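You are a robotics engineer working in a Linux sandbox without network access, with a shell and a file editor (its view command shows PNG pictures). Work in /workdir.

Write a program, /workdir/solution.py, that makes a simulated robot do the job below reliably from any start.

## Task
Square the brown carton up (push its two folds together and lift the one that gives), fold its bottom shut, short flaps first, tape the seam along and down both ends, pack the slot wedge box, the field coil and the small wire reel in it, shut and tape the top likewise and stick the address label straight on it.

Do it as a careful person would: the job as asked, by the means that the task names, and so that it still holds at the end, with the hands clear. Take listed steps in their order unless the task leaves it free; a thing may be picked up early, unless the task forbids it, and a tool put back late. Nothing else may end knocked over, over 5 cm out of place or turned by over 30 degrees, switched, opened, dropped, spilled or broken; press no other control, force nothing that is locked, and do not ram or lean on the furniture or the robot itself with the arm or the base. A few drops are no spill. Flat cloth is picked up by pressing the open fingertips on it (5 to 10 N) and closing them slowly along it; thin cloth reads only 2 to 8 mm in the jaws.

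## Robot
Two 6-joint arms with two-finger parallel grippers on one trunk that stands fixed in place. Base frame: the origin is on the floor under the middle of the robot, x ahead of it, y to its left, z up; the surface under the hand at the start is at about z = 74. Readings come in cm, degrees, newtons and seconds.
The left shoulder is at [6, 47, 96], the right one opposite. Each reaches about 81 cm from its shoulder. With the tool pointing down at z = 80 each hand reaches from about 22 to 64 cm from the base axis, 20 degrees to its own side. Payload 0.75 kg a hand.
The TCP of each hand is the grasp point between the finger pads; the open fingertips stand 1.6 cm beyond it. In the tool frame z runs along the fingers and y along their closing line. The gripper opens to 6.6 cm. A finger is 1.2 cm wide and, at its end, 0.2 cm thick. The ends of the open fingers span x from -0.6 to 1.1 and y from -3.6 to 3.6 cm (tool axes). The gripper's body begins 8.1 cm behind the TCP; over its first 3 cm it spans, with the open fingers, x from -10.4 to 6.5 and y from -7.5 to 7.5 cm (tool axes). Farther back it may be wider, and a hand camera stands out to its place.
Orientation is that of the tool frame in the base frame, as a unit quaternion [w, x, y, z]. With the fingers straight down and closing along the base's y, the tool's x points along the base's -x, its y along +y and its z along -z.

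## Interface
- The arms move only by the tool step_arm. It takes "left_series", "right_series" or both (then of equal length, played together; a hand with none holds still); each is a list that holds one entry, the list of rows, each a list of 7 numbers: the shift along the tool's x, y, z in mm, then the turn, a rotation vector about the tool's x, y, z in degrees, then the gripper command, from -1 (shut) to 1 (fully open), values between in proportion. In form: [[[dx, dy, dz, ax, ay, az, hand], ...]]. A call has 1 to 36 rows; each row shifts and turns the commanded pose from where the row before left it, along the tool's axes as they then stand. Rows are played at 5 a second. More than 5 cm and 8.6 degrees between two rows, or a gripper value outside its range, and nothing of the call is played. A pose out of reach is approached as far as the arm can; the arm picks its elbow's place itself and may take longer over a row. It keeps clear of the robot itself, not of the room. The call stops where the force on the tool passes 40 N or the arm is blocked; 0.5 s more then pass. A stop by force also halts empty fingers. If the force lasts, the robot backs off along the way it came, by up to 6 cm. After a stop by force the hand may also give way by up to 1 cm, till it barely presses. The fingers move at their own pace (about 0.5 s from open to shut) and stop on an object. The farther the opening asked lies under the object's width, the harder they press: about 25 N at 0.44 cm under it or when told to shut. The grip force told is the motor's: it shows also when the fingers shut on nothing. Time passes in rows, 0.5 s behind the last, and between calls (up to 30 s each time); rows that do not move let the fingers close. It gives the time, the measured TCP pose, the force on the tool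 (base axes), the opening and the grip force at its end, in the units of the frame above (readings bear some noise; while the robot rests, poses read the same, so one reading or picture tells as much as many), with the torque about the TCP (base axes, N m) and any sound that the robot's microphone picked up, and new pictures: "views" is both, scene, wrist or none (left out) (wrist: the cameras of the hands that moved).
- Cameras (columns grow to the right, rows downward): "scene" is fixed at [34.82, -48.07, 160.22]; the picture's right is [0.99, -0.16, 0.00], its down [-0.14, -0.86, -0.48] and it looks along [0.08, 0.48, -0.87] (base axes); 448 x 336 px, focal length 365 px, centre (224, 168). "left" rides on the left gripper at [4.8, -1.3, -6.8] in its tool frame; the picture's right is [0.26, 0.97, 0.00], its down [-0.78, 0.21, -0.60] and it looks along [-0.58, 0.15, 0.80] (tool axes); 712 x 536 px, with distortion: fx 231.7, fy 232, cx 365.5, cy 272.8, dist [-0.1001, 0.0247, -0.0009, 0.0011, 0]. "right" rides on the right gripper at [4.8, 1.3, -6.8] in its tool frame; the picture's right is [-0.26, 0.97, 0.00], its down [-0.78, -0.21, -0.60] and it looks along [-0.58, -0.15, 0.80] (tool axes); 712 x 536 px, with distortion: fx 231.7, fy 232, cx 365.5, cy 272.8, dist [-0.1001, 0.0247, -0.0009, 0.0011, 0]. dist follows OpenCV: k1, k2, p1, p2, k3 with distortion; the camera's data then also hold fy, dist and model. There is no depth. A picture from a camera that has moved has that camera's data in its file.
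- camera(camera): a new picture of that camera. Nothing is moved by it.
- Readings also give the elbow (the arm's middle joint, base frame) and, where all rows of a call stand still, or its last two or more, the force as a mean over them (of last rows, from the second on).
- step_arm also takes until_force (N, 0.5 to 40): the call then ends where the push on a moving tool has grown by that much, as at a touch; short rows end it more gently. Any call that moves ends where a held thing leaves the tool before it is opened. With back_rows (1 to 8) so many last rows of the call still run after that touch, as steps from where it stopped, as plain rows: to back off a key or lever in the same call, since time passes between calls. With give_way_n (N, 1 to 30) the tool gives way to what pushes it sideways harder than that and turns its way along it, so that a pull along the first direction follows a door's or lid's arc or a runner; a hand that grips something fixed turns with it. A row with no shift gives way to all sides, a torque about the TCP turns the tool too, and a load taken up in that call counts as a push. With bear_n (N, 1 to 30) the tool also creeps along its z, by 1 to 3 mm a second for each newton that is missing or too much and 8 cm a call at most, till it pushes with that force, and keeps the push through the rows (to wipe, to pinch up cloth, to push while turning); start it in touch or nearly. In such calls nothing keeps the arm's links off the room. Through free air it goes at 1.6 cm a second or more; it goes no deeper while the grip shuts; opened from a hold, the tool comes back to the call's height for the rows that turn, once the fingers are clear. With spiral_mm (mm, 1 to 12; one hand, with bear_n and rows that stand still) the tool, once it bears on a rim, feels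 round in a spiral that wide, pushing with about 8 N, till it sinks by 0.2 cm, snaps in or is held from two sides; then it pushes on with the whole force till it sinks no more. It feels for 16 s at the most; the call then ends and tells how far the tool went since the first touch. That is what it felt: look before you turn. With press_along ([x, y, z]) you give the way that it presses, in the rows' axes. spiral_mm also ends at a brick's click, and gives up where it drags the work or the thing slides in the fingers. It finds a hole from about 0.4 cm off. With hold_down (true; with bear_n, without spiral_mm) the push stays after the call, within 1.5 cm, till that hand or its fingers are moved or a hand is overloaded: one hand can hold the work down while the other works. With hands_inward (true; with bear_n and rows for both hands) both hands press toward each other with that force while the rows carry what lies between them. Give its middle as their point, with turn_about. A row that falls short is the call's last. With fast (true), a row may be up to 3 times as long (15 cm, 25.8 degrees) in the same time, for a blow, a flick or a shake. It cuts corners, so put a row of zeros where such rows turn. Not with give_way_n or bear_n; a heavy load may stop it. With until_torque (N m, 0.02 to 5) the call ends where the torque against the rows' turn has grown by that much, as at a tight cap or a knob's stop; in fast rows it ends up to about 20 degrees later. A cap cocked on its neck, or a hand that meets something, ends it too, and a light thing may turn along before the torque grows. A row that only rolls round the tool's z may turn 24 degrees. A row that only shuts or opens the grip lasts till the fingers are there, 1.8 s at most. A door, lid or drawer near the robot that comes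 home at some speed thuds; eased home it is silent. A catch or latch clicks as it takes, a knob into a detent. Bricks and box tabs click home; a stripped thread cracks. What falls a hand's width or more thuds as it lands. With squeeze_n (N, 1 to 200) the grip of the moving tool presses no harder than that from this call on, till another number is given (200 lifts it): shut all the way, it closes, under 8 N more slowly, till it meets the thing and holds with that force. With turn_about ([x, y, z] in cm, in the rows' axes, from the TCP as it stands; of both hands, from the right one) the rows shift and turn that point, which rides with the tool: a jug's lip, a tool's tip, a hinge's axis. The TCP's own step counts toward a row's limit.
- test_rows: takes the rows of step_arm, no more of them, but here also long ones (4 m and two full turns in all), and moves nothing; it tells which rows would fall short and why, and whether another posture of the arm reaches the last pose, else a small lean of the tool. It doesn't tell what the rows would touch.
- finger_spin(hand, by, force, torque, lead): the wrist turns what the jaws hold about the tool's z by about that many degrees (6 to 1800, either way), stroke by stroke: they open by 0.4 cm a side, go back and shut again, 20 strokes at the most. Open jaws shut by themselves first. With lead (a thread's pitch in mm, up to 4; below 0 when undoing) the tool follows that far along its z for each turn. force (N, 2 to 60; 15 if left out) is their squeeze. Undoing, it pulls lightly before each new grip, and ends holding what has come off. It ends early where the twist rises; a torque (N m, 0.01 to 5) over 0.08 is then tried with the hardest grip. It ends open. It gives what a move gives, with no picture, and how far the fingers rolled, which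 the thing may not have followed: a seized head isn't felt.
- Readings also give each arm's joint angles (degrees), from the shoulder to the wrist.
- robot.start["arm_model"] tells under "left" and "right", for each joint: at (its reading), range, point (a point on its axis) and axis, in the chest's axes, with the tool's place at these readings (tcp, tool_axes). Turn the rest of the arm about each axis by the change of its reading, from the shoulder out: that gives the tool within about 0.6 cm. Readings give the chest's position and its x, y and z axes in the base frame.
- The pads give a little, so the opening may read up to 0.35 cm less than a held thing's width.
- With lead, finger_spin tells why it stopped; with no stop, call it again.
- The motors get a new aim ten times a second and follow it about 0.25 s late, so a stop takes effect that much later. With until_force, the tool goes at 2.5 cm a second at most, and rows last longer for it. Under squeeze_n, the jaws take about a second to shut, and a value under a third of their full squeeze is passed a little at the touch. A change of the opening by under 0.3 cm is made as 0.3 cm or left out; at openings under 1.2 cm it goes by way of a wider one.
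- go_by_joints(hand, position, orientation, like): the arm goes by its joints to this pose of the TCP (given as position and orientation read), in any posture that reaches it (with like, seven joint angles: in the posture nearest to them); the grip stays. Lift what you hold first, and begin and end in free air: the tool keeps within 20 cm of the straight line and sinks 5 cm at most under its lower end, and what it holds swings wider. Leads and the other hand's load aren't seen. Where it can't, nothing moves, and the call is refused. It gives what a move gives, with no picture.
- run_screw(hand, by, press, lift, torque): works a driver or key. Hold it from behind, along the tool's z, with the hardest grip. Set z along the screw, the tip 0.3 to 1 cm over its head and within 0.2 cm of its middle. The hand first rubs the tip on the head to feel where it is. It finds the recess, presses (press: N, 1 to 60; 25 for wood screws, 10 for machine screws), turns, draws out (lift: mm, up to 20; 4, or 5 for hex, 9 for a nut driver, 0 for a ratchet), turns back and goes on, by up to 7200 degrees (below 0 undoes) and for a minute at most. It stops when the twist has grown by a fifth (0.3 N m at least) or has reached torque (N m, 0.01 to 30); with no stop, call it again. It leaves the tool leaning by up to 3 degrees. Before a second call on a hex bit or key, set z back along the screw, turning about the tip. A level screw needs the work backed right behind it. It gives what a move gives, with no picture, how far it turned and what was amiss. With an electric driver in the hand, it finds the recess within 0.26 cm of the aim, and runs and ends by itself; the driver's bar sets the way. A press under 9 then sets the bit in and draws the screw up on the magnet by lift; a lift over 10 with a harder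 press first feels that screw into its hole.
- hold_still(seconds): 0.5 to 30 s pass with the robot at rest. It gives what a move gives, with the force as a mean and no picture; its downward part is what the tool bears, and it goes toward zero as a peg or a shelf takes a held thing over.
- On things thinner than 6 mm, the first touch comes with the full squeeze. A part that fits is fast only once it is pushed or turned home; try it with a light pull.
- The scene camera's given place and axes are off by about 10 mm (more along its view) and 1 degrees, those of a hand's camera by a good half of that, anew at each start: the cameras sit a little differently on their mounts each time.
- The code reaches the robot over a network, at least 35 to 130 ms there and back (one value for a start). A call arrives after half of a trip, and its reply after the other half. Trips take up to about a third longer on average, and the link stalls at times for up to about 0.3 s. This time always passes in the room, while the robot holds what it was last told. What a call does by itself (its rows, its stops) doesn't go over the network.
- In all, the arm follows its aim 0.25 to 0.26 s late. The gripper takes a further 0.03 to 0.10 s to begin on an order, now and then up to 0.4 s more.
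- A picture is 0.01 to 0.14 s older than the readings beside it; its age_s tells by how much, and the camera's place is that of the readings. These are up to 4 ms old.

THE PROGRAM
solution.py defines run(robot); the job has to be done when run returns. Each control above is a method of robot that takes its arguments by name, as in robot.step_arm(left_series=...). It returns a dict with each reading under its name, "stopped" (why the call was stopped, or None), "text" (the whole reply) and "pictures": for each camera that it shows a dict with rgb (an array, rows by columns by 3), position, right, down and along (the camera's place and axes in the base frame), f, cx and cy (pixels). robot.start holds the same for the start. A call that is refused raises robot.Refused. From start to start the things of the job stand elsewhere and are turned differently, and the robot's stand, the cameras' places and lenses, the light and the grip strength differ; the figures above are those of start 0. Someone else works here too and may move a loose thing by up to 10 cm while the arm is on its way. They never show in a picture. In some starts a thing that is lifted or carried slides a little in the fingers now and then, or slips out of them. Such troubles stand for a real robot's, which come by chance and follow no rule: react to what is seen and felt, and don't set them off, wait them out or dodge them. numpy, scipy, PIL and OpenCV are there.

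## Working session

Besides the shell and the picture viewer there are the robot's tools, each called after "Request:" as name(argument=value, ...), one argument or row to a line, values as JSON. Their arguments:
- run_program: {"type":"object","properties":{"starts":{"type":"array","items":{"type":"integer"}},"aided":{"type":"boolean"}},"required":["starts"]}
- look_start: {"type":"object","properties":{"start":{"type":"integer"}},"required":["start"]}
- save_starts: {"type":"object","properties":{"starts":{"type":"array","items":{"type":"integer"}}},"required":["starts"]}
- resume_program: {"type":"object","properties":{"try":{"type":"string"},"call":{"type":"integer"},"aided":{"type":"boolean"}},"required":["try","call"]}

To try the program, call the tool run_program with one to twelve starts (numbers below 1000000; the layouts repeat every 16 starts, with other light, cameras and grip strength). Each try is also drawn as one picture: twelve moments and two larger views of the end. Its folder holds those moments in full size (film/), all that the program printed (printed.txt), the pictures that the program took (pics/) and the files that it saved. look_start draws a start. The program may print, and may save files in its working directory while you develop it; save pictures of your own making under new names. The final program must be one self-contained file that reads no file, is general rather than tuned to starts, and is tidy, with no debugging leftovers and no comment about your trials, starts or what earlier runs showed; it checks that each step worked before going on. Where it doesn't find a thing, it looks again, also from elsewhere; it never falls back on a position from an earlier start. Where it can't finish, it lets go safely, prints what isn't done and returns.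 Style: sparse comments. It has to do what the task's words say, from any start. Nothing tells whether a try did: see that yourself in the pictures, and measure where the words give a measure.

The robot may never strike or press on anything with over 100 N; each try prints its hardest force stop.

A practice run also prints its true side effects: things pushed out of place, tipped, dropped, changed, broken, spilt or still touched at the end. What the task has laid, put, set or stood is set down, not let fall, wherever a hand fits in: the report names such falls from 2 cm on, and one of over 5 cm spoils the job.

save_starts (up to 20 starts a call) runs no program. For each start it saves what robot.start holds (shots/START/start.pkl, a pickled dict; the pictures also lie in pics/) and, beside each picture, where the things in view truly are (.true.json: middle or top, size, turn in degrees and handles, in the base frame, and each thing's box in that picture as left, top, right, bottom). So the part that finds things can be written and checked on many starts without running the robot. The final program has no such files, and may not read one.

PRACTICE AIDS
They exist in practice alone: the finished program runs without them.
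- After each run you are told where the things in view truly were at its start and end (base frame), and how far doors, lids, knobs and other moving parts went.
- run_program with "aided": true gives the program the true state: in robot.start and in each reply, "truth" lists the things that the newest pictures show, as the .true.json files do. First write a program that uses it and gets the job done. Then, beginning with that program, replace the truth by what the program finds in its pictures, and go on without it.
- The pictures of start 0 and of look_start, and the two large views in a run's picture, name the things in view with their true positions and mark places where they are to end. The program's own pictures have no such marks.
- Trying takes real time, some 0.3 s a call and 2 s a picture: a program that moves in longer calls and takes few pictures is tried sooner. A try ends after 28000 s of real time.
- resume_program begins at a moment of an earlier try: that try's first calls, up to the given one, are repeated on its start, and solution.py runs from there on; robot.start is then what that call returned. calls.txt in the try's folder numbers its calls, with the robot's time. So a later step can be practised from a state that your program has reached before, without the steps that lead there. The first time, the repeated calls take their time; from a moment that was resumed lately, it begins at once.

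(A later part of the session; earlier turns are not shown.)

```bash
cd /workdir; python3 -c "
import json
for c in ['scene','left','right']:
  for t in json.load(open(f'shots/11/pics/000_{c}.true.json'))['things']:
    if 'flap' not in t['name']: print(c,t)
"; ls runs runs/*; python3 -c "
import pickle,numpy as np
from PIL import Image
ims=[]
for i in range(16):
    s=pickle.load(open(f'/workdir/shots/{i}/start.pkl','rb'))
    ims.append(np.array(Image.fromarray(s['pictures']['right']['rgb']).rotate(180).resize((534,402))))
g=np.vstack([np.hstack(ims[r*4:r*4+4]) for r in range(4)])
Image.fromarray(g).save('/workdir/tmp/all.png')
"
```

```text
scene {'name': 'slot wedge box', 'centre': [41.8, 34.1, 76.1], 'size': [8.5, 4.2, 3.0], 'yaw': -100.0, 'tilt': 0, 'foot_top_z': [74.6, 77.6], 'box': [111, 262, 159, 308]}
scene {'name': 'brown carton inside', 'top': [39.2, 11.0, 81.8], 'size': [19.8, 13.8], 'yaw': -122.0}
scene {'name': 'field coil', 'centre': [51.5, 37.3, 76.2], 'size': [5.2, 4.2, 3.2], 'yaw': -100.0, 'tilt': 0, 'foot_top_z': [74.6, 77.8], 'box': [76, 248, 110, 281]}
scene {'name': 'small wire reel', 'centre': [49.8, 27.6, 76.5], 'size': [5.2, 5.2, 3.8], 'yaw': -100.0, 'tilt': 0, 'foot_top_z': [74.6, 78.4], 'box': [120, 222, 148, 252]}
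scene {'name': 'address label', 'centre': [37.2, -32.2, 81.5], 'size': [6.0, 10.0, 0.0], 'yaw': -101.0, 'tilt': 0, 'foot_top_z': [81.4, 81.6], 'box': [342, 85, 369, 115]}
scene {'name': 'brown carton back wall', 'centre': [35.1, -4.1, 75.1], 'moves': 'turns', 'axis': [-0.85, 0.53, 0.0], 'pivot': [29.5, -13.0, 74.9], 'now': 178.0, 'shut_open': [90.0, 0.0], 'box': [231, 159, 332, 216]}
scene {'name': 'brown carton left wall', 'centre': [44.6, 11.2, 74.8], 'moves': 'turns', 'axis': [-0.85, 0.53, 0.0], 'pivot': [40.6, 4.9, 74.9], 'now': 2.0, 'shut_open': [90.0, 0.0], 'box': [202, 180, 244, 224]}
scene {'name': 'packing board', 'centre': [46.5, 33.3, 74.3], 'size': [19.0, 18.0, 0.6], 'yaw': -100.0, 'tilt': 0, 'foot_top_z': [74.0, 74.6], 'box': [64, 219, 160, 335]}
scene {'name': 'label feeder', 'centre': [40.4, -32.9, 77.7], 'size': [12.0, 11.8, 7.5], 'yaw': -101.0, 'tilt': 0, 'foot_top_z': [74.0, 81.5], 'box': [321, 79, 367, 129]}
scene {'name': 'blue tape gun', 'centre': [55.7, -35.9, 76.9], 'size': [30.7, 12.5, 5.8], 'yaw': 89.0, 'tilt': 0, 'foot_top_z': [74.0, 79.8], 'handles': [[57.3, -45.3, 76.9]], 'box': [242, 38, 323, 99]}
left {'name': 'slot wedge box', 'centre': [41.8, 34.1, 76.1], 'size': [8.5, 4.2, 3.0], 'yaw': -100.0, 'tilt': 0, 'foot_top_z': [74.6, 77.6], 'box': [365, 207, 422, 251]}
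left {'name': 'brown carton inside', 'top': [39.2, 11.0, 81.8], 'size': [19.8, 13.8], 'yaw': -122.0}
left {'name': 'field coil', 'centre': [51.5, 37.3, 76.2], 'size': [5.2, 4.2, 3.2], 'yaw': -100.0, 'tilt': 0, 'foot_top_z': [74.6, 77.8], 'box': [380, 263, 413, 295]}
left {'name': 'small wire reel', 'centre': [49.8, 27.6, 76.5], 'size': [5.2, 5.2, 3.8], 'yaw': -100.0, 'tilt': 0, 'foot_top_z': [74.6, 78.4], 'box': [332, 247, 362, 283]}
left {'name': 'address label', 'centre': [37.2, -32.2, 81.5], 'size': [6.0, 10.0, 0.0], 'yaw': -101.0, 'tilt': 0, 'foot_top_z': [81.4, 81.6]}
left {'name': 'brown carton back wall', 'centre': [35.1, -4.1, 75.1], 'moves': 'turns', 'axis': [-0.85, 0.53, 0.0], 'pivot': [29.5, -13.0, 74.9], 'now': 178.0, 'shut_open': [90.0, 0.0], 'box': [48, 37, 238, 220]}
left {'name': 'brown carton left wall', 'centre': [44.6, 11.2, 74.8], 'moves': 'turns', 'axis': [-0.85, 0.53, 0.0], 'pivot': [40.6, 4.9, 74.9], 'now': 2.0, 'shut_open': [90.0, 0.0], 'box': [205, 168, 311, 263]}
left {'name': 'packing board', 'centre': [46.5, 33.3, 74.3], 'size': [19.0, 18.0, 0.6], 'yaw': -100.0, 'tilt': 0, 'foot_top_z': [74.0, 74.6], 'box': [319, 184, 449, 297]}
left {'name': 'label feeder', 'centre': [40.4, -32.9, 77.7], 'size': [12.0, 11.8, 7.5], 'yaw': -101.0, 'tilt': 0, 'foot_top_z': [74.0, 81.5], 'box': [-12, 138, 27, 207]}
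left {'name': 'blue tape gun', 'centre': [55.7, -35.9, 76.9], 'size': [30.7, 12.5, 5.8], 'yaw': 89.0, 'tilt': 0, 'foot_top_z': [74.0, 79.8], 'handles': [[57.3, -45.3, 76.9]], 'box': [-5, 209, 104, 277]}
right {'name': 'slot wedge box', 'centre': [41.8, 34.1, 76.1], 'size': [8.5, 4.2, 3.0], 'yaw': -100.0, 'tilt': 0, 'foot_top_z': [74.6, 77.6], 'box': [649, 160, 744, 217]}
right {'name': 'brown carton inside', 'top': [39.2, 11.0, 81.8], 'size': [19.8, 13.8], 'yaw': -122.0}
right {'name': 'field coil', 'centre': [51.5, 37.3, 76.2], 'size': [5.2, 4.2, 3.2], 'yaw': -100.0, 'tilt': 0, 'foot_top_z': [74.6, 77.8], 'box': [692, 231, 739, 238]}
right {'name': 'small wire reel', 'centre': [49.8, 27.6, 76.5], 'size': [5.2, 5.2, 3.8], 'yaw': -100.0, 'tilt': 0, 'foot_top_z': [74.6, 78.4]}
right {'name': 'address label', 'centre': [37.2, -32.2, 81.5], 'size': [6.0, 10.0, 0.0], 'yaw': -101.0, 'tilt': 0, 'foot_top_z': [81.4, 81.6], 'box': [143, 290, 198, 332]}
right {'name': 'brown carton back wall', 'centre': [35.1, -4.1, 75.1], 'moves': 'turns', 'axis': [-0.85, 0.53, 0.0], 'pivot': [29.5, -13.0, 74.9], 'now': 178.0, 'shut_open': [90.0, 0.0], 'box': [288, 161, 475, 277]}
right {'name': 'brown carton left wall', 'centre': [44.6, 11.2, 74.8], 'moves': 'turns', 'axis': [-0.85, 0.53, 0.0], 'pivot': [40.6, 4.9, 74.9], 'now': 2.0, 'shut_open': [90.0, 0.0], 'box': [441, 234, 490, 284]}
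right {'name': 'packing board', 'centre': [46.5, 33.3, 74.3], 'size': [19.0, 18.0, 0.6], 'yaw': -100.0, 'tilt': 0, 'foot_top_z': [74.0, 74.6], 'box': [594, 138, 747, 235]}
right {'name': 'label feeder', 'centre': [40.4, -32.9, 77.7], 'size': [12.0, 11.8, 7.5], 'yaw': -101.0, 'tilt': 0, 'foot_top_z': [74.0, 81.5], 'box': [142, 277, 261, 362]}
right {'name': 'blue tape gun', 'centre': [55.7, -35.9, 76.9], 'size': [30.7, 12.5, 5.8], 'yaw': 89.0, 'tilt': 0, 'foot_top_z': [74.0, 79.8], 'handles': [[57.3, -45.3, 76.9]], 'box': [209, 349, 336, 397]}
runs:
002_start11

runs/002_start11:
pics
```

View /workdir/tmp/all.png

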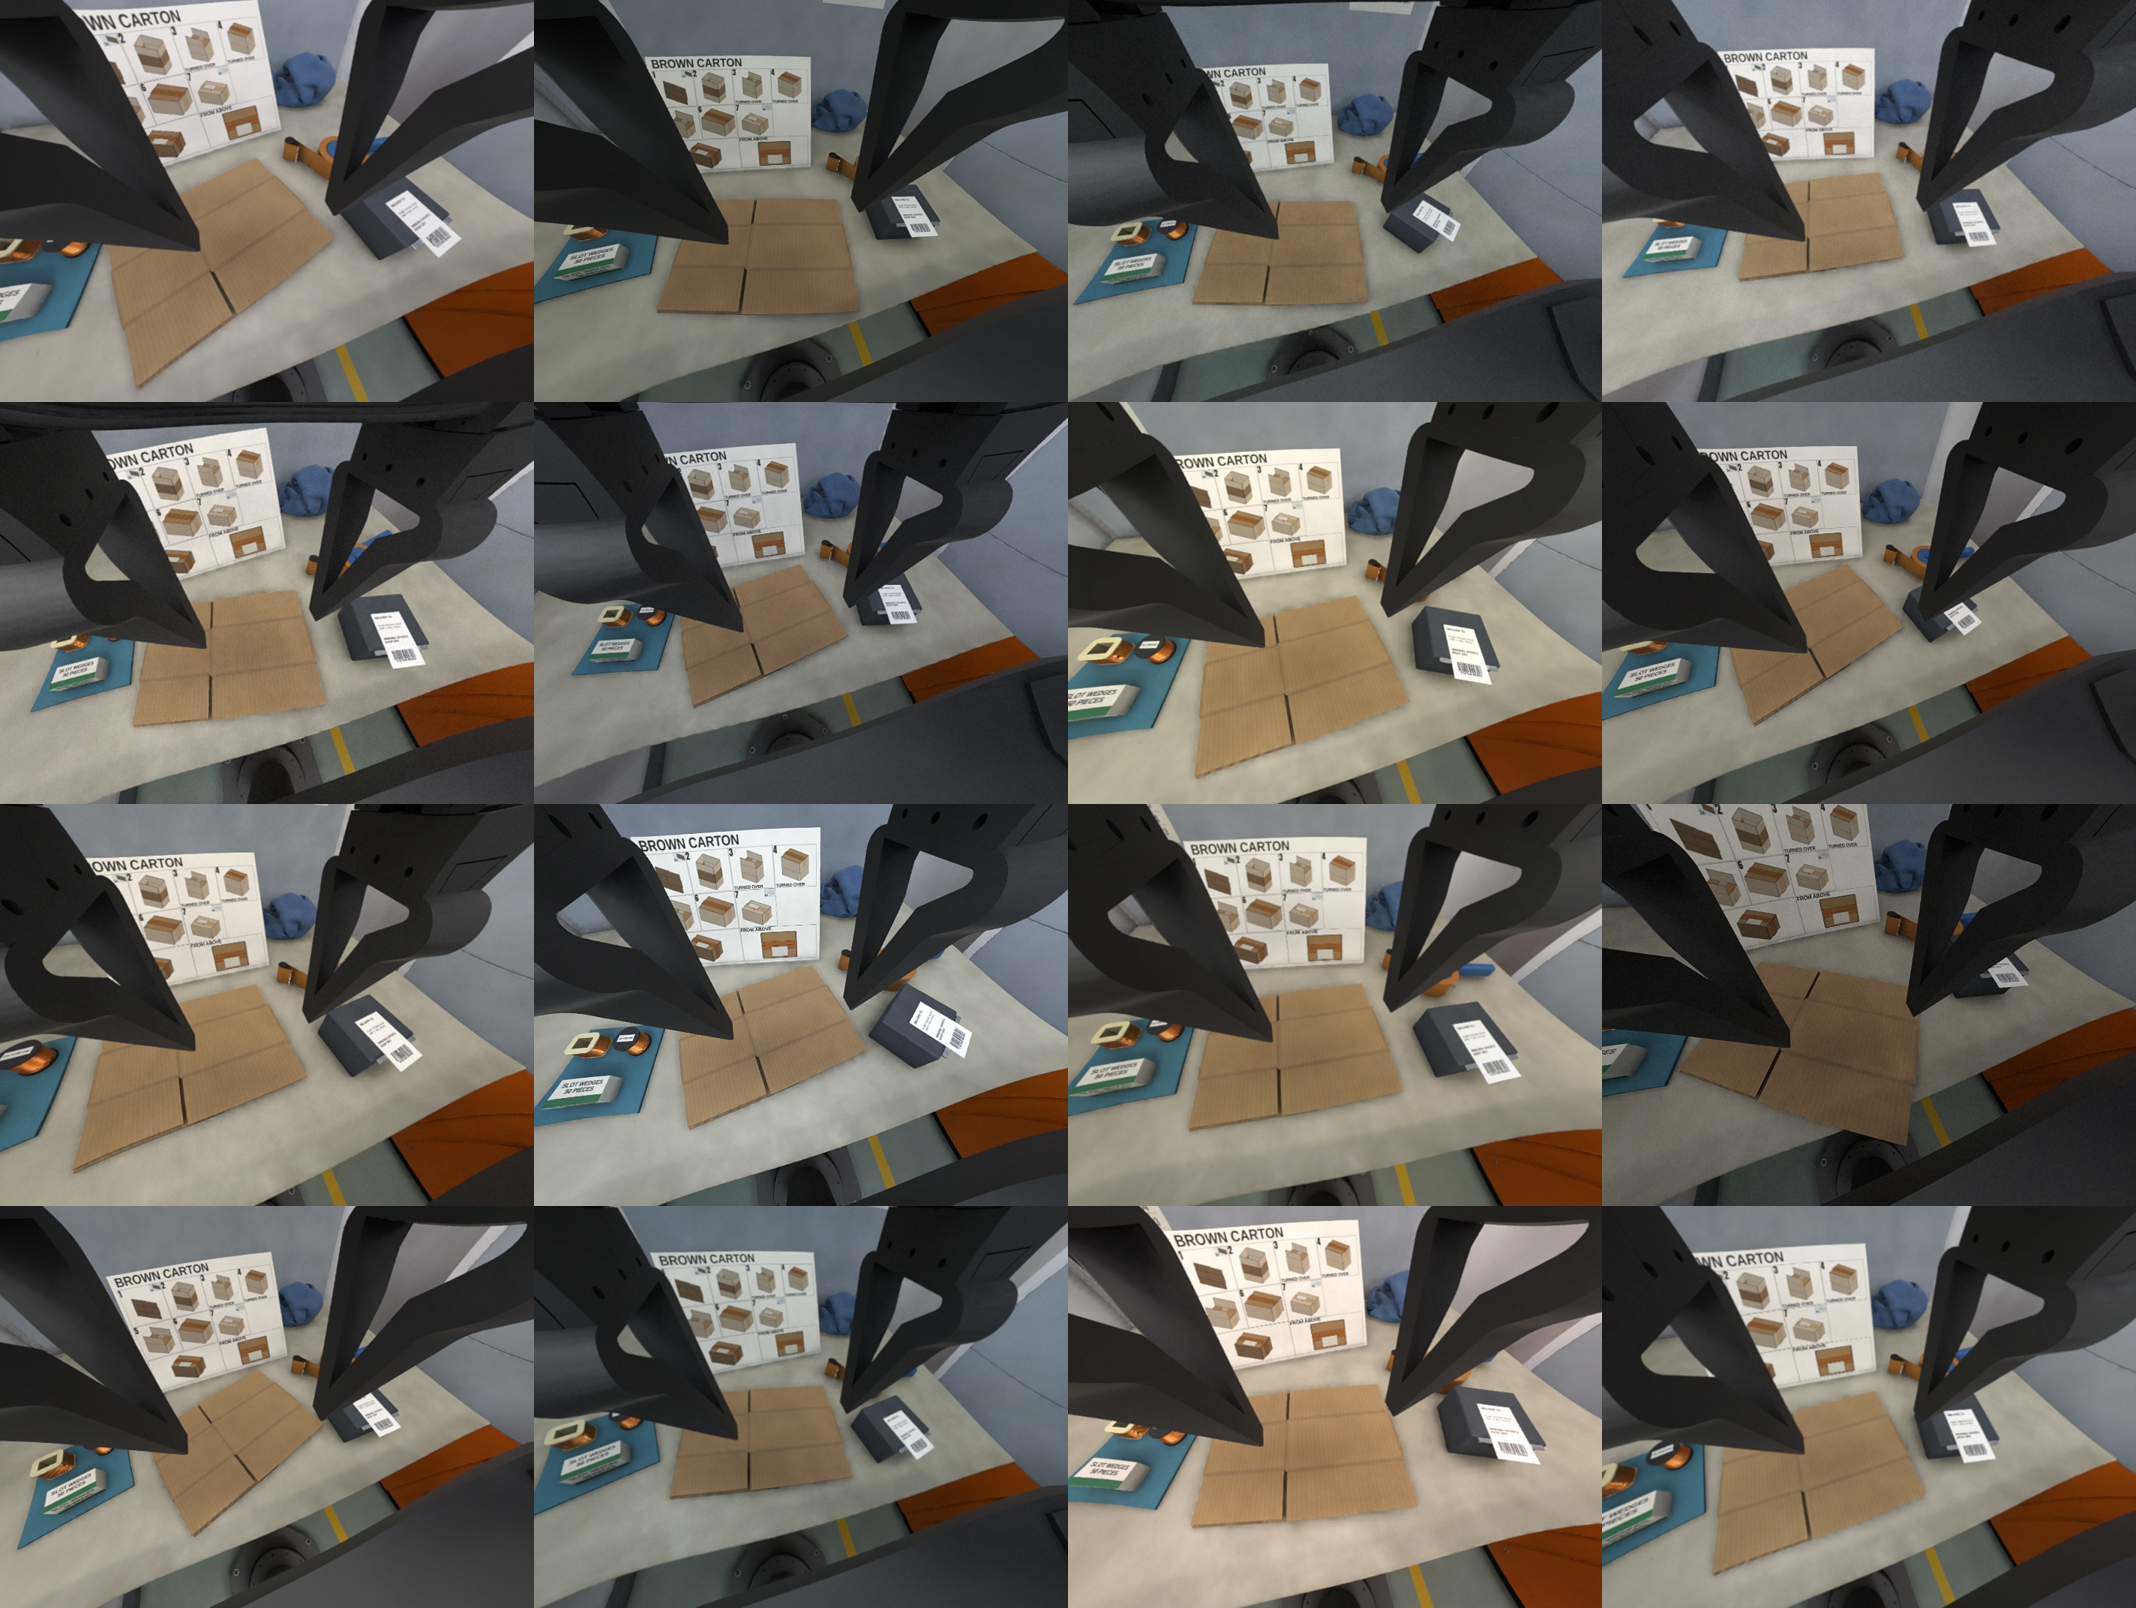

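```bash
cd /workdir; cat > solution.py <<'EOF'
import numpy as np, os, time, json
from scipy.spatial.transform import Rotation as Rot

def qR(q): return Rot.from_quat([q[1],q[2],q[3],q[0]]).as_matrix()
def Rz(a): return Rot.from_euler('z',a,degrees=True).as_matrix()
def Ry(a): return Rot.from_euler('y',a,degrees=True).as_matrix()
def Rx(a): return Rot.from_euler('x',a,degrees=True).as_matrix()
DOWN=np.diag([-1.,1,-1])

def run(robot):
    print(os.getcwd(), os.listdir('.'), os.path.exists('/workdir/shots'))
    s=robot.start
    cmd={h:[np.array(s[h+'_position']),qR(s[h+'_orientation'])] for h in ('left','right')}
    def go(h,p,R,g=1,views='none',**kw):
        p0,R0=cmd[h]; p=np.array(p,float)
        rv=Rot.from_matrix(R0.T@R).as_rotvec(degrees=True)
        n=int(max(1,np.ceil(np.linalg.norm(p-p0)/3),np.ceil(np.linalg.norm(rv)/8)))
        rows=[]
        for i in range(n):
            Ri=R0@Rot.from_rotvec(rv*i/n,degrees=True).as_matrix()
            rows.append([*map(float,Ri.T@(p-p0)*10/n),*map(float,rv/n),g])
        t=time.time()
        r=robot.step_arm(**{h+'_series':[rows]},views=views,**kw)
        cmd[h]=[p,R]
        print(h,'rows',n,'real %.1f'%(time.time()-t),'clock',r['clock'],'err',np.round(r[h+'_position']-p,2),np.round(Rot.from_matrix(qR(r[h+'_orientation'])@R.T).as_rotvec(degrees=True),1),r[h+'_wrist_force'],r['stopped'])
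        return r
    r=go('right',*cmd['right'])
    print(r['text']); print(r.keys())
    r=go('right',*cmd['right'])
    r=go('left',[35,40,105],DOWN)
    r=go('right',[42,-30,98],DOWN,views='both',g=-1)
    print(r['text']); print(json.dumps(r['truth']))
    r=go('right',*cmd['right'])
    r=go('right',[48,-24,88],DOWN,views='wrist')
    r=go('right',[48,-24,88],Ry(20)@DOWN,views='wrist')
    r=go('right',[44,-18,84],Rz(-40)@DOWN,views='wrist')
    r=go('right',[44,-18,94],DOWN)
    r=go('right',[55,-5,94],Ry(-10)@DOWN,views='wrist')
    r=go('right',[45,-30,98],DOWN)
    r=go('right',[26,-33,90],DOWN,views='wrist')
    r=go('right',[40,-50,95],DOWN,views='wrist')
    t=robot.test_rows(right_series=[[[0,0,100,0,0,0,1],[-500,0,0,0,0,0,1]]])
    print(t)
EOF
```

```text
(no output)
```

Request:
run_program(
  starts=[0],
  aided=true,
)

```text
start 0: the program ran to its end; ended at 23 s after 14 calls; force stops 0; side effects: none; picture: runs/003_start0/film.png
truly, at the start (base frame, cm): brown carton middle [41.8, 6.2, 74.2], turned -72.0 degrees; slot wedge box middle [42.2, 31.7, 76.1], turned -101.0 degrees; brown carton inside top [37.5, 4.9, 81.8], turned -72.0 degrees; field coil middle [51.9, 34.7, 76.2], turned -101.0 degrees; small wire reel middle [50.1, 25.1, 76.5], turned -101.0 degrees; address label middle [34.2, -33.2, 81.5], turned -80.0 degrees; brown carton back bottom flap middle [38.0, -10.8, 75.1], turned to 0.0 degrees (shut 90.0, open 0.0); packing board middle [46.9, 30.8, 74.3], turned -101.0 degrees; brown carton back wall middle [46.4, -8.0, 75.1], turned to 178.0 degrees (shut 90.0, open 0.0); brown carton front bottom flap middle [33.3, 3.5, 74.2], turned to 0.0 degrees (shut 90.0, open 0.0); brown carton left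 top flap middle [48.9, 11.8, 74.8], turned to 0.0 degrees (shut 90.0, open 0.0); brown carton left bottom flap middle [32.8, 6.5, 74.8], turned to 0.0 degrees (shut 90.0, open 0.0); brown carton left wall middle [40.8, 9.1, 74.8], turned to 2.0 degrees (shut 90.0, open 0.0); brown carton front top flap middle [50.2, 9.0, 74.2], turned to 0.0 degrees (shut 90.0, open 0.0); brown carton back top flap middle [54.9, -5.2, 75.1], turned to 0.0 degrees (shut 90.0, open 0.0); label feeder middle [37.4, -32.7, 77.7], turned -80.0 degrees
truly, at the end (base frame, cm): brown carton middle [41.8, 6.2, 74.2], turned -72.0 degrees; slot wedge box middle [42.2, 31.7, 76.1], turned -101.0 degrees; brown carton inside top [37.5, 4.9, 81.8], turned -72.0 degrees; field coil middle [51.9, 34.7, 76.2], turned -101.0 degrees; small wire reel middle [50.1, 25.1, 76.5], turned -101.0 degrees; address label middle [34.2, -33.2, 81.5], turned -80.0 degrees; label feeder middle [37.4, -32.7, 77.7], turned -80.0 degrees; blue tape gun middle [54.5, -35.5, 76.9], turned 87.0 degrees; packing board middle [46.9, 30.8, 74.3], turned -101.0 degrees; brown carton left wall middle [40.8, 9.1, 74.8], turned to 2.0 degrees (shut 90.0, open 0.0); brown carton left top flap middle [48.9, 11.8, 74.8], turned to 0.0 degrees (shut 90.0, open 0.0); brown carton left bottom flap middle [32.8, 6.5, 74.8], turned to 0.0 degrees (shut 90.0, open 0.0)
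truly, parts that move: brown carton back bottom flap turns from 90 (shut) to 0 (open) degrees: 0 at the start, 0 to 0 on the way, 0 at the end; brown carton back wall turns from 90 (shut) to 0 (open) degrees: 178 at the start, 178 to 178 on the way, 178 at the end; brown carton front bottom flap turns from 90 (shut) to 0 (open) degrees: 0 at the start, 0 to 0 on the way, 0 at the end; brown carton left top flap turns from 90 (shut) to 0 (open) degrees: 0 at the start, 0 to 0 on the way, 0 at the end; brown carton left bottom flap turns from 90 (shut) to 0 (open) degrees: 0 at the start, 0 to 0 on the way, 0 at the end; brown carton left wall turns from 90 (shut) to 0 (open) degrees: 2 at the start, 2 to 2 on the way, 2 at the end; brown carton front top flap turns from 90 (shut) to 0 (open) degrees: 0 at the start, 0 to 0 on the way, 0 at the end; brown carton back top flap turns from 90 (shut) to 0 (open) degrees: 0 at the start, 0 to 0 on the way, 0 at the end
 2.0 clock 18.4 err [-2.64 -3.61 -0.13] [0.3 3.  0. ] [12.2, 4.1, 0.6] None
right rows 7 real 2.5 clock 20.4 err [-3.19 -3.5   1.66] [0.5 2.7 0.1] [6.8, 3.7, 2.2] None
right rows 8 real 2.6 clock 22.6 err [-3.4  -3.32  0.46] [ 1.3  2.9 -0.1] [-8.7, 2.5, -3.0] None
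{'stopped': None, 'text': 'right hand would fall short: row 2 (row 2: joint 2 at its end (1 is at the shoulder); short by 21.7 cm and 0.0 degrees; no clear posture reaches the last pose from here)', 'right hand would fall short': 'row 2 (row 2: joint 2 at its end (1 is at the shoulder); short by 21.7 cm and 0.0 degrees; no clear posture reaches the last pose from here)', 'truth': [{'name': 'brown carton', 'centre': [41.8, 6.2, 74.2], 'size': [21.0, 10.1, 0.4], 'yaw': -72.0, 'tilt': 0, 'foot_top_z': [74.0, 74.3]}, {'name': 'slot wedge box', 'centre': [42.2, 31.7, 76.1], 'size': [8.5, 4.2, 3.0], 'yaw': -101.0, 'tilt': 0, 'foot_top_z': [74.6, 77.6]}, {'name': 'brown carton inside', 'top': [37.5, 4.9, 81.8], 'size': [19.8, 13.8], 'yaw': -72.0}, {'name': 'field coil', 'centre': [51.9, 34.7, 76.2], 'size': [5.2, 4.2, 3.2], 'yaw': -101.0, 'tilt': 0, 'foot_top_z': [74.6, 77.8]}, {'name': 'small wire reel', 'centre': [50.1, 25.1, 76.5], 'size': [5.2, 5.2, 3.8], 'yaw': -101.0, 'tilt': 0, 'foot_top_z': [74.6, 78.4]}, {'name': 'address label', 'centre': [34.2, -33.2, 81.5], 'size': [6.0, 10.0, 0.0], 'yaw': -80.0, 'tilt': 0, 'foot_top_z': [81.4, 81.6]}, {'name': 'label feeder', 'centre': [37.4, -32.7, 77.7], 'size': [12.0, 11.8, 7.5], 'yaw': -80.0, 'tilt': 0, 'foot_top_z': [74.0, 81.5]}, {'name': 'blue tape gun', 'centre': [54.5, -35.5, 76.9], 'size': [30.7, 12.5, 5.8], 'yaw': 87.0, 'tilt': 0, 'foot_top_z': [74.0, 79.8], 'handles': [[55.7, -44.9, 76.9]]}, {'name': 'packing board', 'centre': [46.9, 30.8, 74.3], 'size': [19.0, 18.0, 0.6], 'yaw': -101.0, 'tilt': 0, 'foot_top_z': [74.0, 74.6]}, {'name': 'brown carton left wall', 'centre': [40.8, 9.1, 74.8], 'moves': 'turns', 'axis': [-0.95, -0.31, 0.0], 'pivot': [43.2, 2.0, 74.9], 'now': 2.0, 'shut_open': [90.0, 0.0]}, {'name': 'brown carton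 left top flap', 'centre': [48.9, 11.8, 74.8], 'handles': [[51.7, 12.7, 74.8]], 'moves': 'turns', 'axis': [-0.31, 0.95, -0.03], 'pivot': [45.3, 10.6, 74.8], 'now': 0.0, 'shut_open': [90.0, 0.0]}, {'name': 'brown carton left bottom flap', 'centre': [32.8, 6.5, 74.8], 'handles': [[30.7, 3.3, 74.9]], 'moves': 'turns', 'axis': [0.31, -0.95, 0.03], 'pivot': [36.4, 7.6, 74.8], 'now': 0.0, 'shut_open': [90.0, 0.0]}], 'pictures': {}}
```

```bash
cd /workdir; ls -R runs/003_start0 | head -70; cut -c1-260 runs/003_start0/printed.txt | head -80; cut -c1-200 runs/003_start0/calls.txt
```

```text
runs/003_start0:
calls.txt
film
film.png
pics
printed.txt
solution.py

runs/003_start0/film:
00_0s.png
01_0s.png
02_6s.png
03_6s.png
04_6s.png
05_12s.png
06_12s.png
07_18s.png
08_18s.png
09_18s.png
10_23s.png
11_23s.png

runs/003_start0/pics:
000_left.json
000_left.png
000_right.json
000_right.png
000_scene.json
000_scene.png
004_right.json
004_right.png
004_scene.json
004_scene.png
006_right.json
006_right.png
007_right.json
007_right.png
008_right.json
008_right.png
011_right.json
011_right.png
014_right.json
014_right.png
015_right.json
015_right.png
/workdir/runs/003_start0 ['.link', 'solution.py', 'printed.txt', 'pics'] True
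right rows 1 real 0.6 clock 0.8 err [-0.01 -0.02  0.  ] [-0.1  0.1 -0. ] [-5.5, -5.9, -3.9] None
clock: 0.8
left_position: [42.51, 24.98, 97.42]
left_orientation: [-0.007, 0.002, 1.0, 0.004]
left_wrist_force: [-2.9, 1.9, -2.1]
left_mean force: [-2.89, 1.57, -1.5]
left_wrist_torque: [-0.04, -0.19, 0.01]
left_gripper_width: 6.6
left_grasp_force: 0.1
left_joint angles: [31.1, 15.1, 0.0, 86.5, 0.0, 79.4, 30.8]
left_elbow: [17.58, 40.0, 123.39]
right_position: [34.56, -6.84, 98.41]
right_orientation: [-0.005, -0.003, 1.0, -0.008]
right_wrist_force: [-5.5, -5.9, -3.9]
right_mean force: [-3.74, -4.89, -2.7]
right_wrist_torque: [0.27, -0.21, -0.02]
right_gripper_width: 6.6
right_grasp_force: 0.1
right_joint angles: [54.6, 28.8, 0.0, 63.2, 0.0, 89.1, 54.3]
right_elbow: [17.4, -31.01, 119.4]
right joints allow a turn about the tool's z of: [120.0, -230.0]
chest position: [0.01, -0.01, 95.99]
chest axes: [[1.0, 0.0, 0.0], [0.0, 1.0, 0.0], [0.0, 0.0, 1.0]]
dict_keys(['stopped', 'text', 'clock', 'left_position', 'left_orientation', 'left_wrist_force', 'left_mean force', 'left_wrist_torque', 'left_gripper_width', 'left_grasp_force', 'left_joint angles', 'left_elbow', 'right_position', 'right_orientation', 'right_w
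right rows 1 real 0.6 clock 1.6 err [-0.01 -0.02  0.01] [-0.1  0.1 -0. ] [-4.7, -5.8, -3.1] None
left rows 7 real 1.5 clock 3.6 err [ 0.18 -0.17  0.01] [-0.3 -0.5  0.2] [9.0, -2.5, 2.4] None
right rows 9 real 3.0 clock 6.0 err [ 0.05  0.06 -0.45] [ 0.1  0.7 -0.3] [12.4, 6.6, 1.5] None
clock: 6.0
left_position: [35.12, 39.86, 105.01]
left_orientation: [0.003, -0.002, 1.0, -0.003]
left_wrist_force: [8.1, -2.1, 2.4]
left_wrist_torque: [0.07, -0.26, 0.02]
left_gripper_width: 6.6
left_grasp_force: 0.1
left_joint angles: [13.6, -11.4, 0.0, 104.5, 0.3, 86.6, 13.7]
left_elbow: [5.89, 46.98, 126.58]
right_position: [42.05, -29.94, 97.55]
right_orientation: [-0.006, 0.003, 1.0, 0.001]
right_wrist_force: [12.4, 6.6, 1.5]
right_wrist_torque: [-0.24, 0.28, -0.02]
right_gripper_width: 0.0
right_grasp_force: 18.5
right_joint angles: [25.2, 9.7, 0.0, 93.9, 0.4, 77.1, 25.3]
right_elbow: [15.88, -42.41, 124.6]
right joints allow a turn about the tool's z of: [150.0, -200.0]
chest position: [0.01, -0.01, 95.99]
chest axes: [[1.0, 0.0, 0.0], [0.0, 1.0, 0.0], [0.0, 0.0, 1.0]]
[{"name": "brown carton", "centre": [41.8, 6.2, 74.2], "size": [21.0, 10.1, 0.4], "yaw": -72.0, "tilt": 0, "foot_top_z": [74.0, 74.3]}, {"name": "slot wedge box", "centre": [42.2, 31.7, 76.1], "size": [8.5, 4.2, 3.0], "yaw": -101.0, "tilt": 0, "foot_top_z": [7
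right rows 1 real 3.0 clock 7.3 err [-0.06  0.07 -0.41] [ 0.2  0.7 -0.3] [12.8, 6.6, 0.5] None
right rows 5 real 2.3 clock 9.0 err [-0.43 -0.02  0.04] [ 0.3  0.5 -0.2] [-12.2, -5.6, 1.4] None
right rows 3 real 2.0 clock 10.2 err [-0.17  0.04  0.01] [ 0.2 -0.1 -0. ] [-16.1, -6.5, -1.4] None
right rows 6 real 2.1 clock 12.0 err [-0.12  0.12 -0.86] [0.  1.3 0.3] [14.4, 10.4, -3.7] None
right rows 5 real 1.6 clock 13.7 err [-0.3  -0.18 -1.18] [-0.7  1.5 -0.2] [-0.7, 1.1, -6.8] None
right rows 6 real 2.6 clock 15.6 err [-3.13 -3.72  0.16] [ 0.2  3.1 -0.1] [-4.3, -3.9, 1.5] None
right rows 10 real 2.0 clock 18.4 err [-2.64 -3.61 -0.13] [0.3 3.  0. ] [12.2, 4.1, 0.6] None
right rows 7 real 2.5 clock 20.4 err [-3.19 -3.5   1.66] [0.5 2.7 0.1] [6.8, 3.7, 2.2] None
right rows 8 real 2.6 clock 22.6 err [-3.4  -3.32  0.46] [ 1.3  2.9 -0.1] [-8.7, 2.5, -3.0] None
{'stopped': None, 'text': 'right hand would fall short: row 2 (row 2: joint 2 at its end (1 is at the shoulder); short by 21.7 cm and 0.0 degrees; no clear posture reaches the last pose from here)', 'right hand would fall short': 'row 2 (row 2: joint 2 at its 
1 0.8 s step_arm
2 1.6 s step_arm
3 3.6 s step_arm
4 6.0 s step_arm
5 7.3 s step_arm
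6 9.0 s step_arm
7 10.2 s step_arm
8 12.0 s step_arm
9 13.7 s step_arm
10 15.6 s step_arm
11 18.4 s step_arm
12 20.4 s step_arm
13 22.6 s step_arm
14 22.8 s test_rows
```

View /workdir/runs/003_start0/film.png

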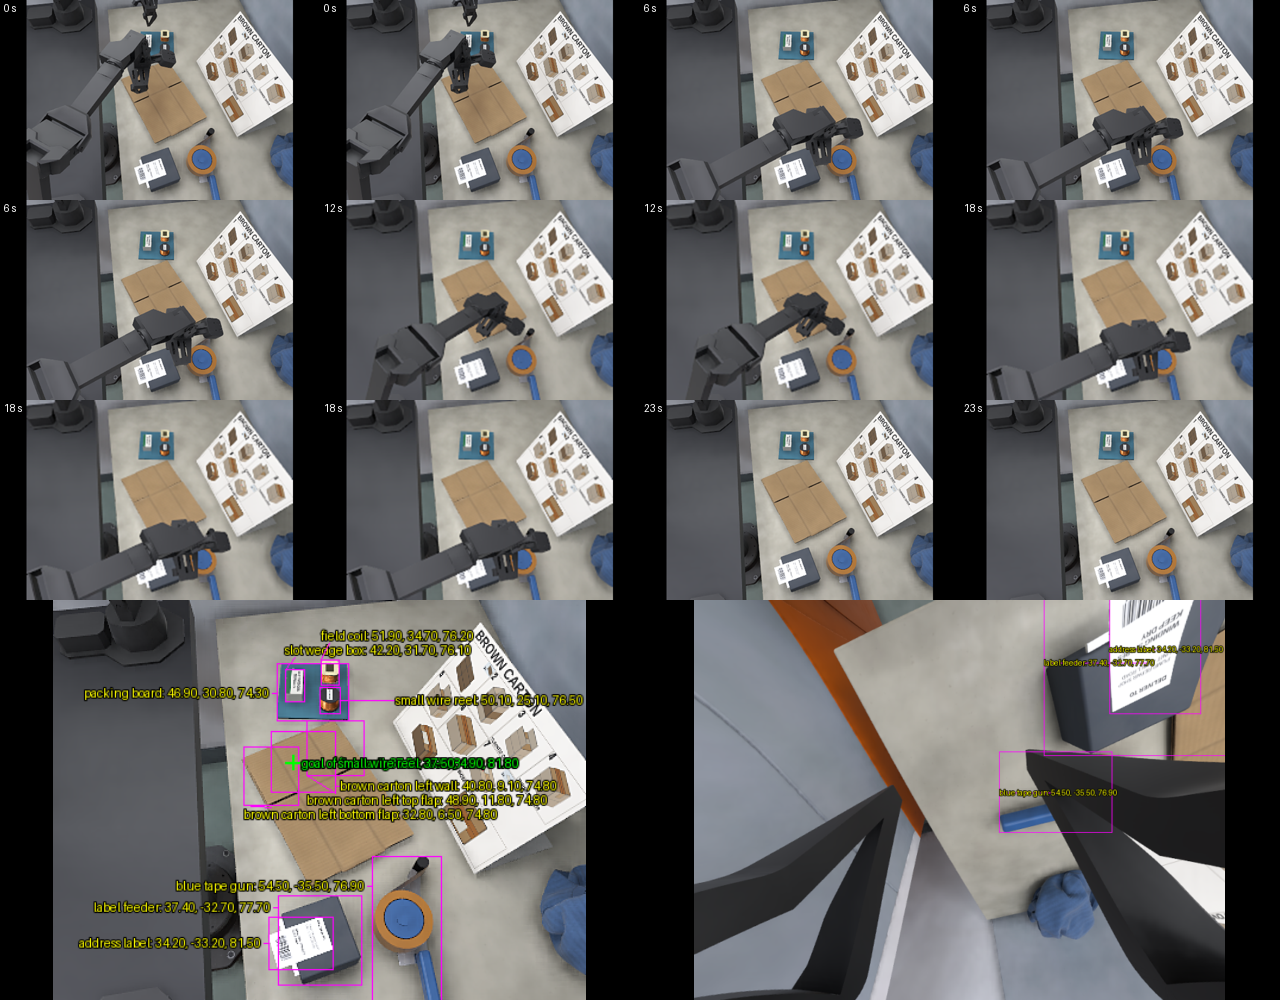

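```bash
cd /workdir; cat > mont.py <<'EOF'
import sys
from PIL import Image, ImageDraw
# usage: mont.py out cols scale files... (wrist pictures are turned upright)
out,cols,sc=sys.argv[1],int(sys.argv[2]),float(sys.argv[3]); ims=[]
for f in sys.argv[4:]:
    im=Image.open(f).convert('RGB')
    if f.endswith(('_left.png','_right.png')): im=im.rotate(180)
    if f.endswith('_scene.png'): im=im.resize((712,534),Image.LANCZOS)
    im=im.resize((int(im.width*sc),int(im.height*sc)),Image.LANCZOS)
    ImageDraw.Draw(im).text((3,3),f.split('/')[-1],fill=(255,255,0)); ims.append(im)
w=max(i.width for i in ims);h=max(i.height for i in ims)
G=Image.new('RGB',(w*cols,h*((len(ims)+cols-1)//cols)))
for k,i in enumerate(ims): G.paste(i,(w*(k%cols),h*(k//cols)))
G.save('/workdir/tmp/'+out+'.png')
EOF
python3 mont.py a 3 1 runs/003_start0/pics/0{04,06,07,08,11,14}_right.png; python3 -c "
from PIL import Image
print(Image.open('/workdir/runs/003_start0/film/03_6s.png').size)"
```

```text
(640, 400)
```

View /workdir/tmp/a.png

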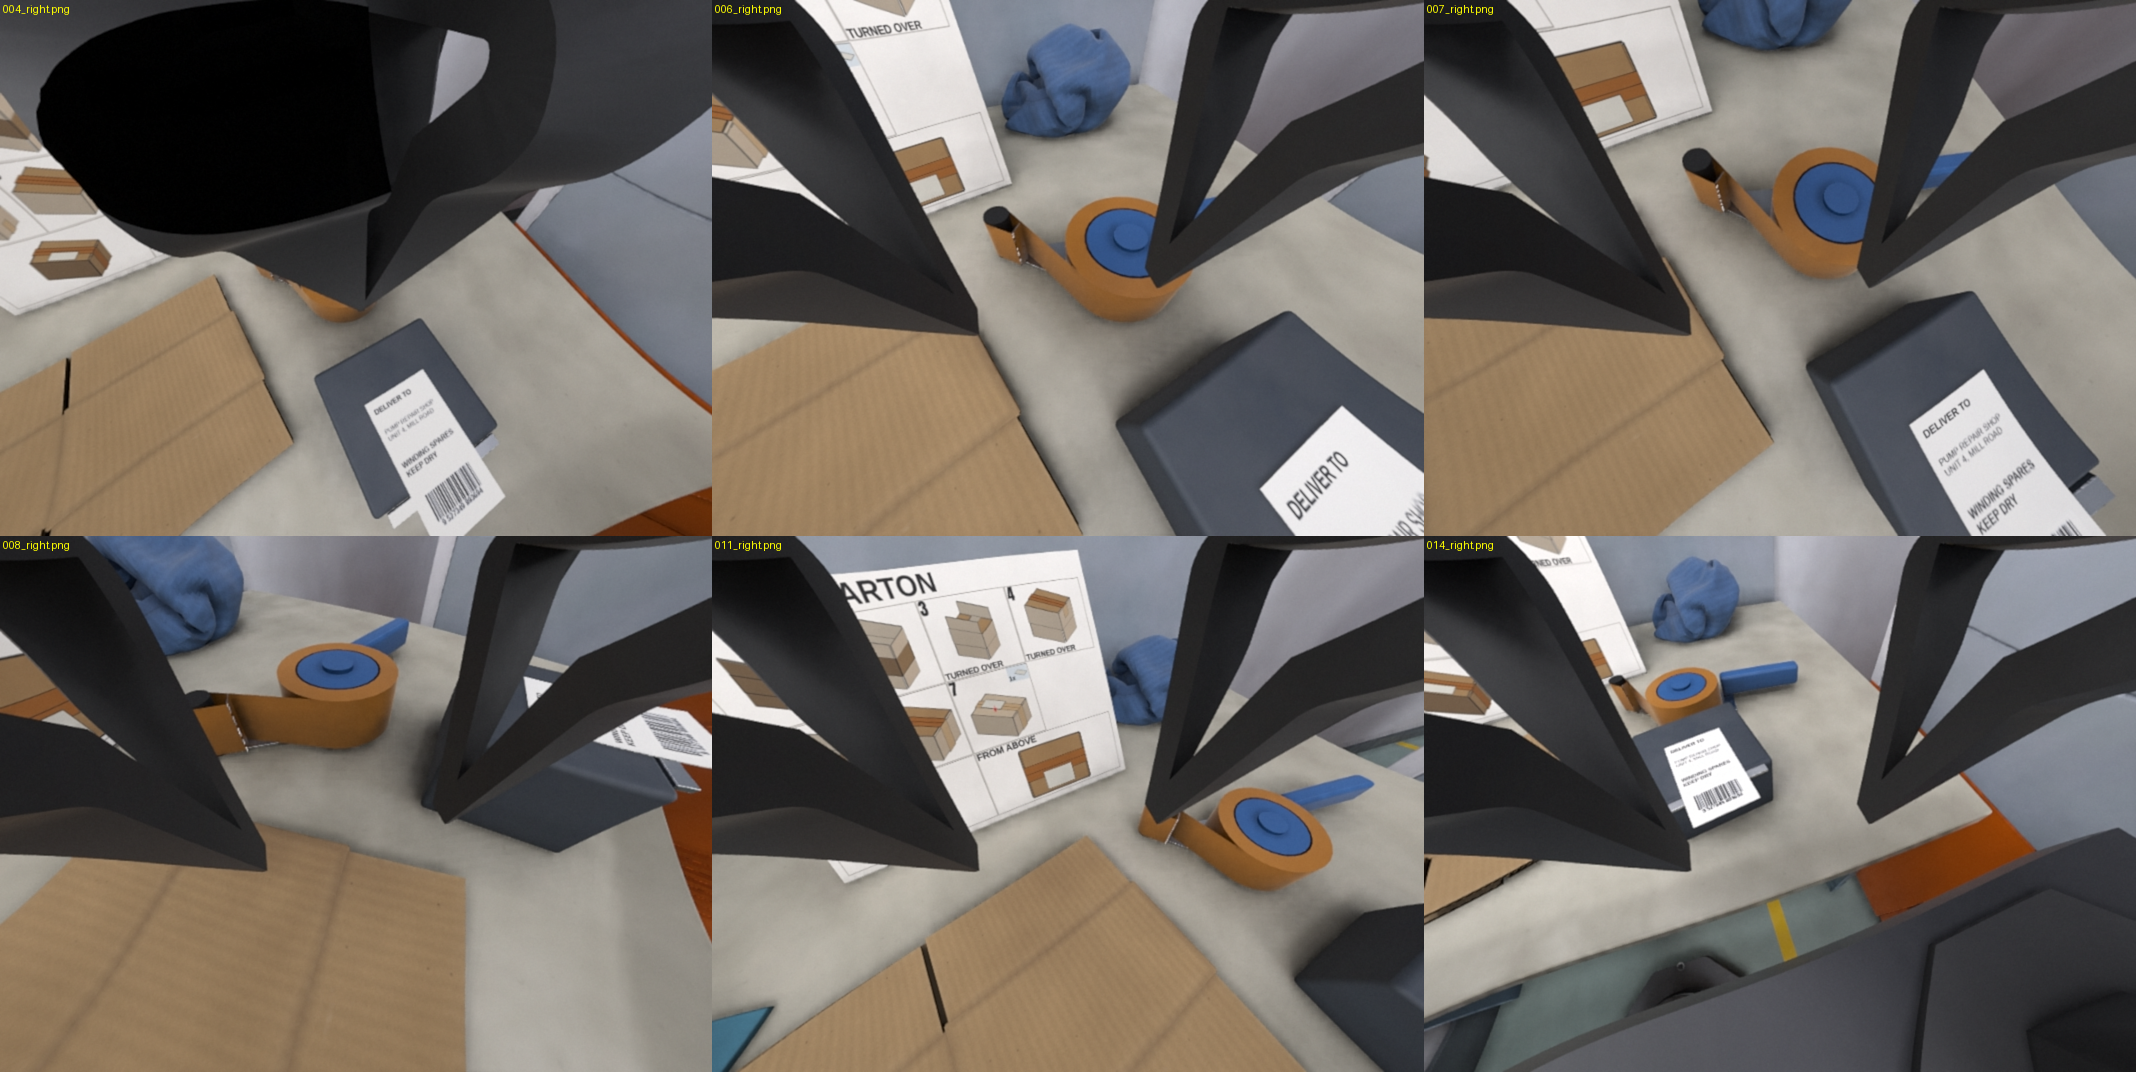

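```bash
cd /workdir; cat > tmp/ortho.py <<'EOF'
import pickle,numpy as np,cv2,sys
def proj(p,P):
    d=P-p['position']; x=d@p['right']/(d@p['along']); y=d@p['down']/(d@p['along'])
    if 'dist' in p:
        k1,k2,p1,p2,k3=p['dist']; r=x*x+y*y; s=1+k1*r+k2*r*r+k3*r**3
        x,y=x*s+2*p1*x*y+p2*(r+2*x*x),y*s+p1*(r+2*y*y)+2*p2*x*y
    return np.stack([p['cx']+p['f']*x,p['cy']+p.get('fy',p['f'])*y],-1)
out=[]
for i in [0,2,4,5,9,13]:
    p=pickle.load(open(f'shots/{i}/start.pkl','rb'))['pictures']['scene']
    sc=4.5
    Y,X=np.meshgrid(np.arange(75,-75,-1/sc),np.arange(100,0,-1/sc))
    uv=proj(p,np.stack([X,Y,X*0+74],-1)).astype(np.float32)
    im=cv2.remap(p['rgb'],uv[...,0],uv[...,1],cv2.INTER_CUBIC)
    for x in range(10,100,10): cv2.line(im,(0,int((100-x)*sc)),(2000,int((100-x)*sc)),(0,255,0),1); cv2.putText(im,str(x),(0,int((100-x)*sc)),0,.4,(255,255,0))
    for y in range(-70,80,10): cv2.line(im,(int((75-y)*sc),0),(int((75-y)*sc),1000),(0,255,0),1); cv2.putText(im,str(y),(int((75-y)*sc),12),0,.4,(255,255,0))
    out.append(im)
cv2.imwrite('tmp/a.png',np.vstack([np.hstack(out[:2]),np.hstack(out[2:4]),np.hstack(out[4:])])[...,::-1])
EOF
python3 tmp/ortho.py
```

```text
(no output)
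```

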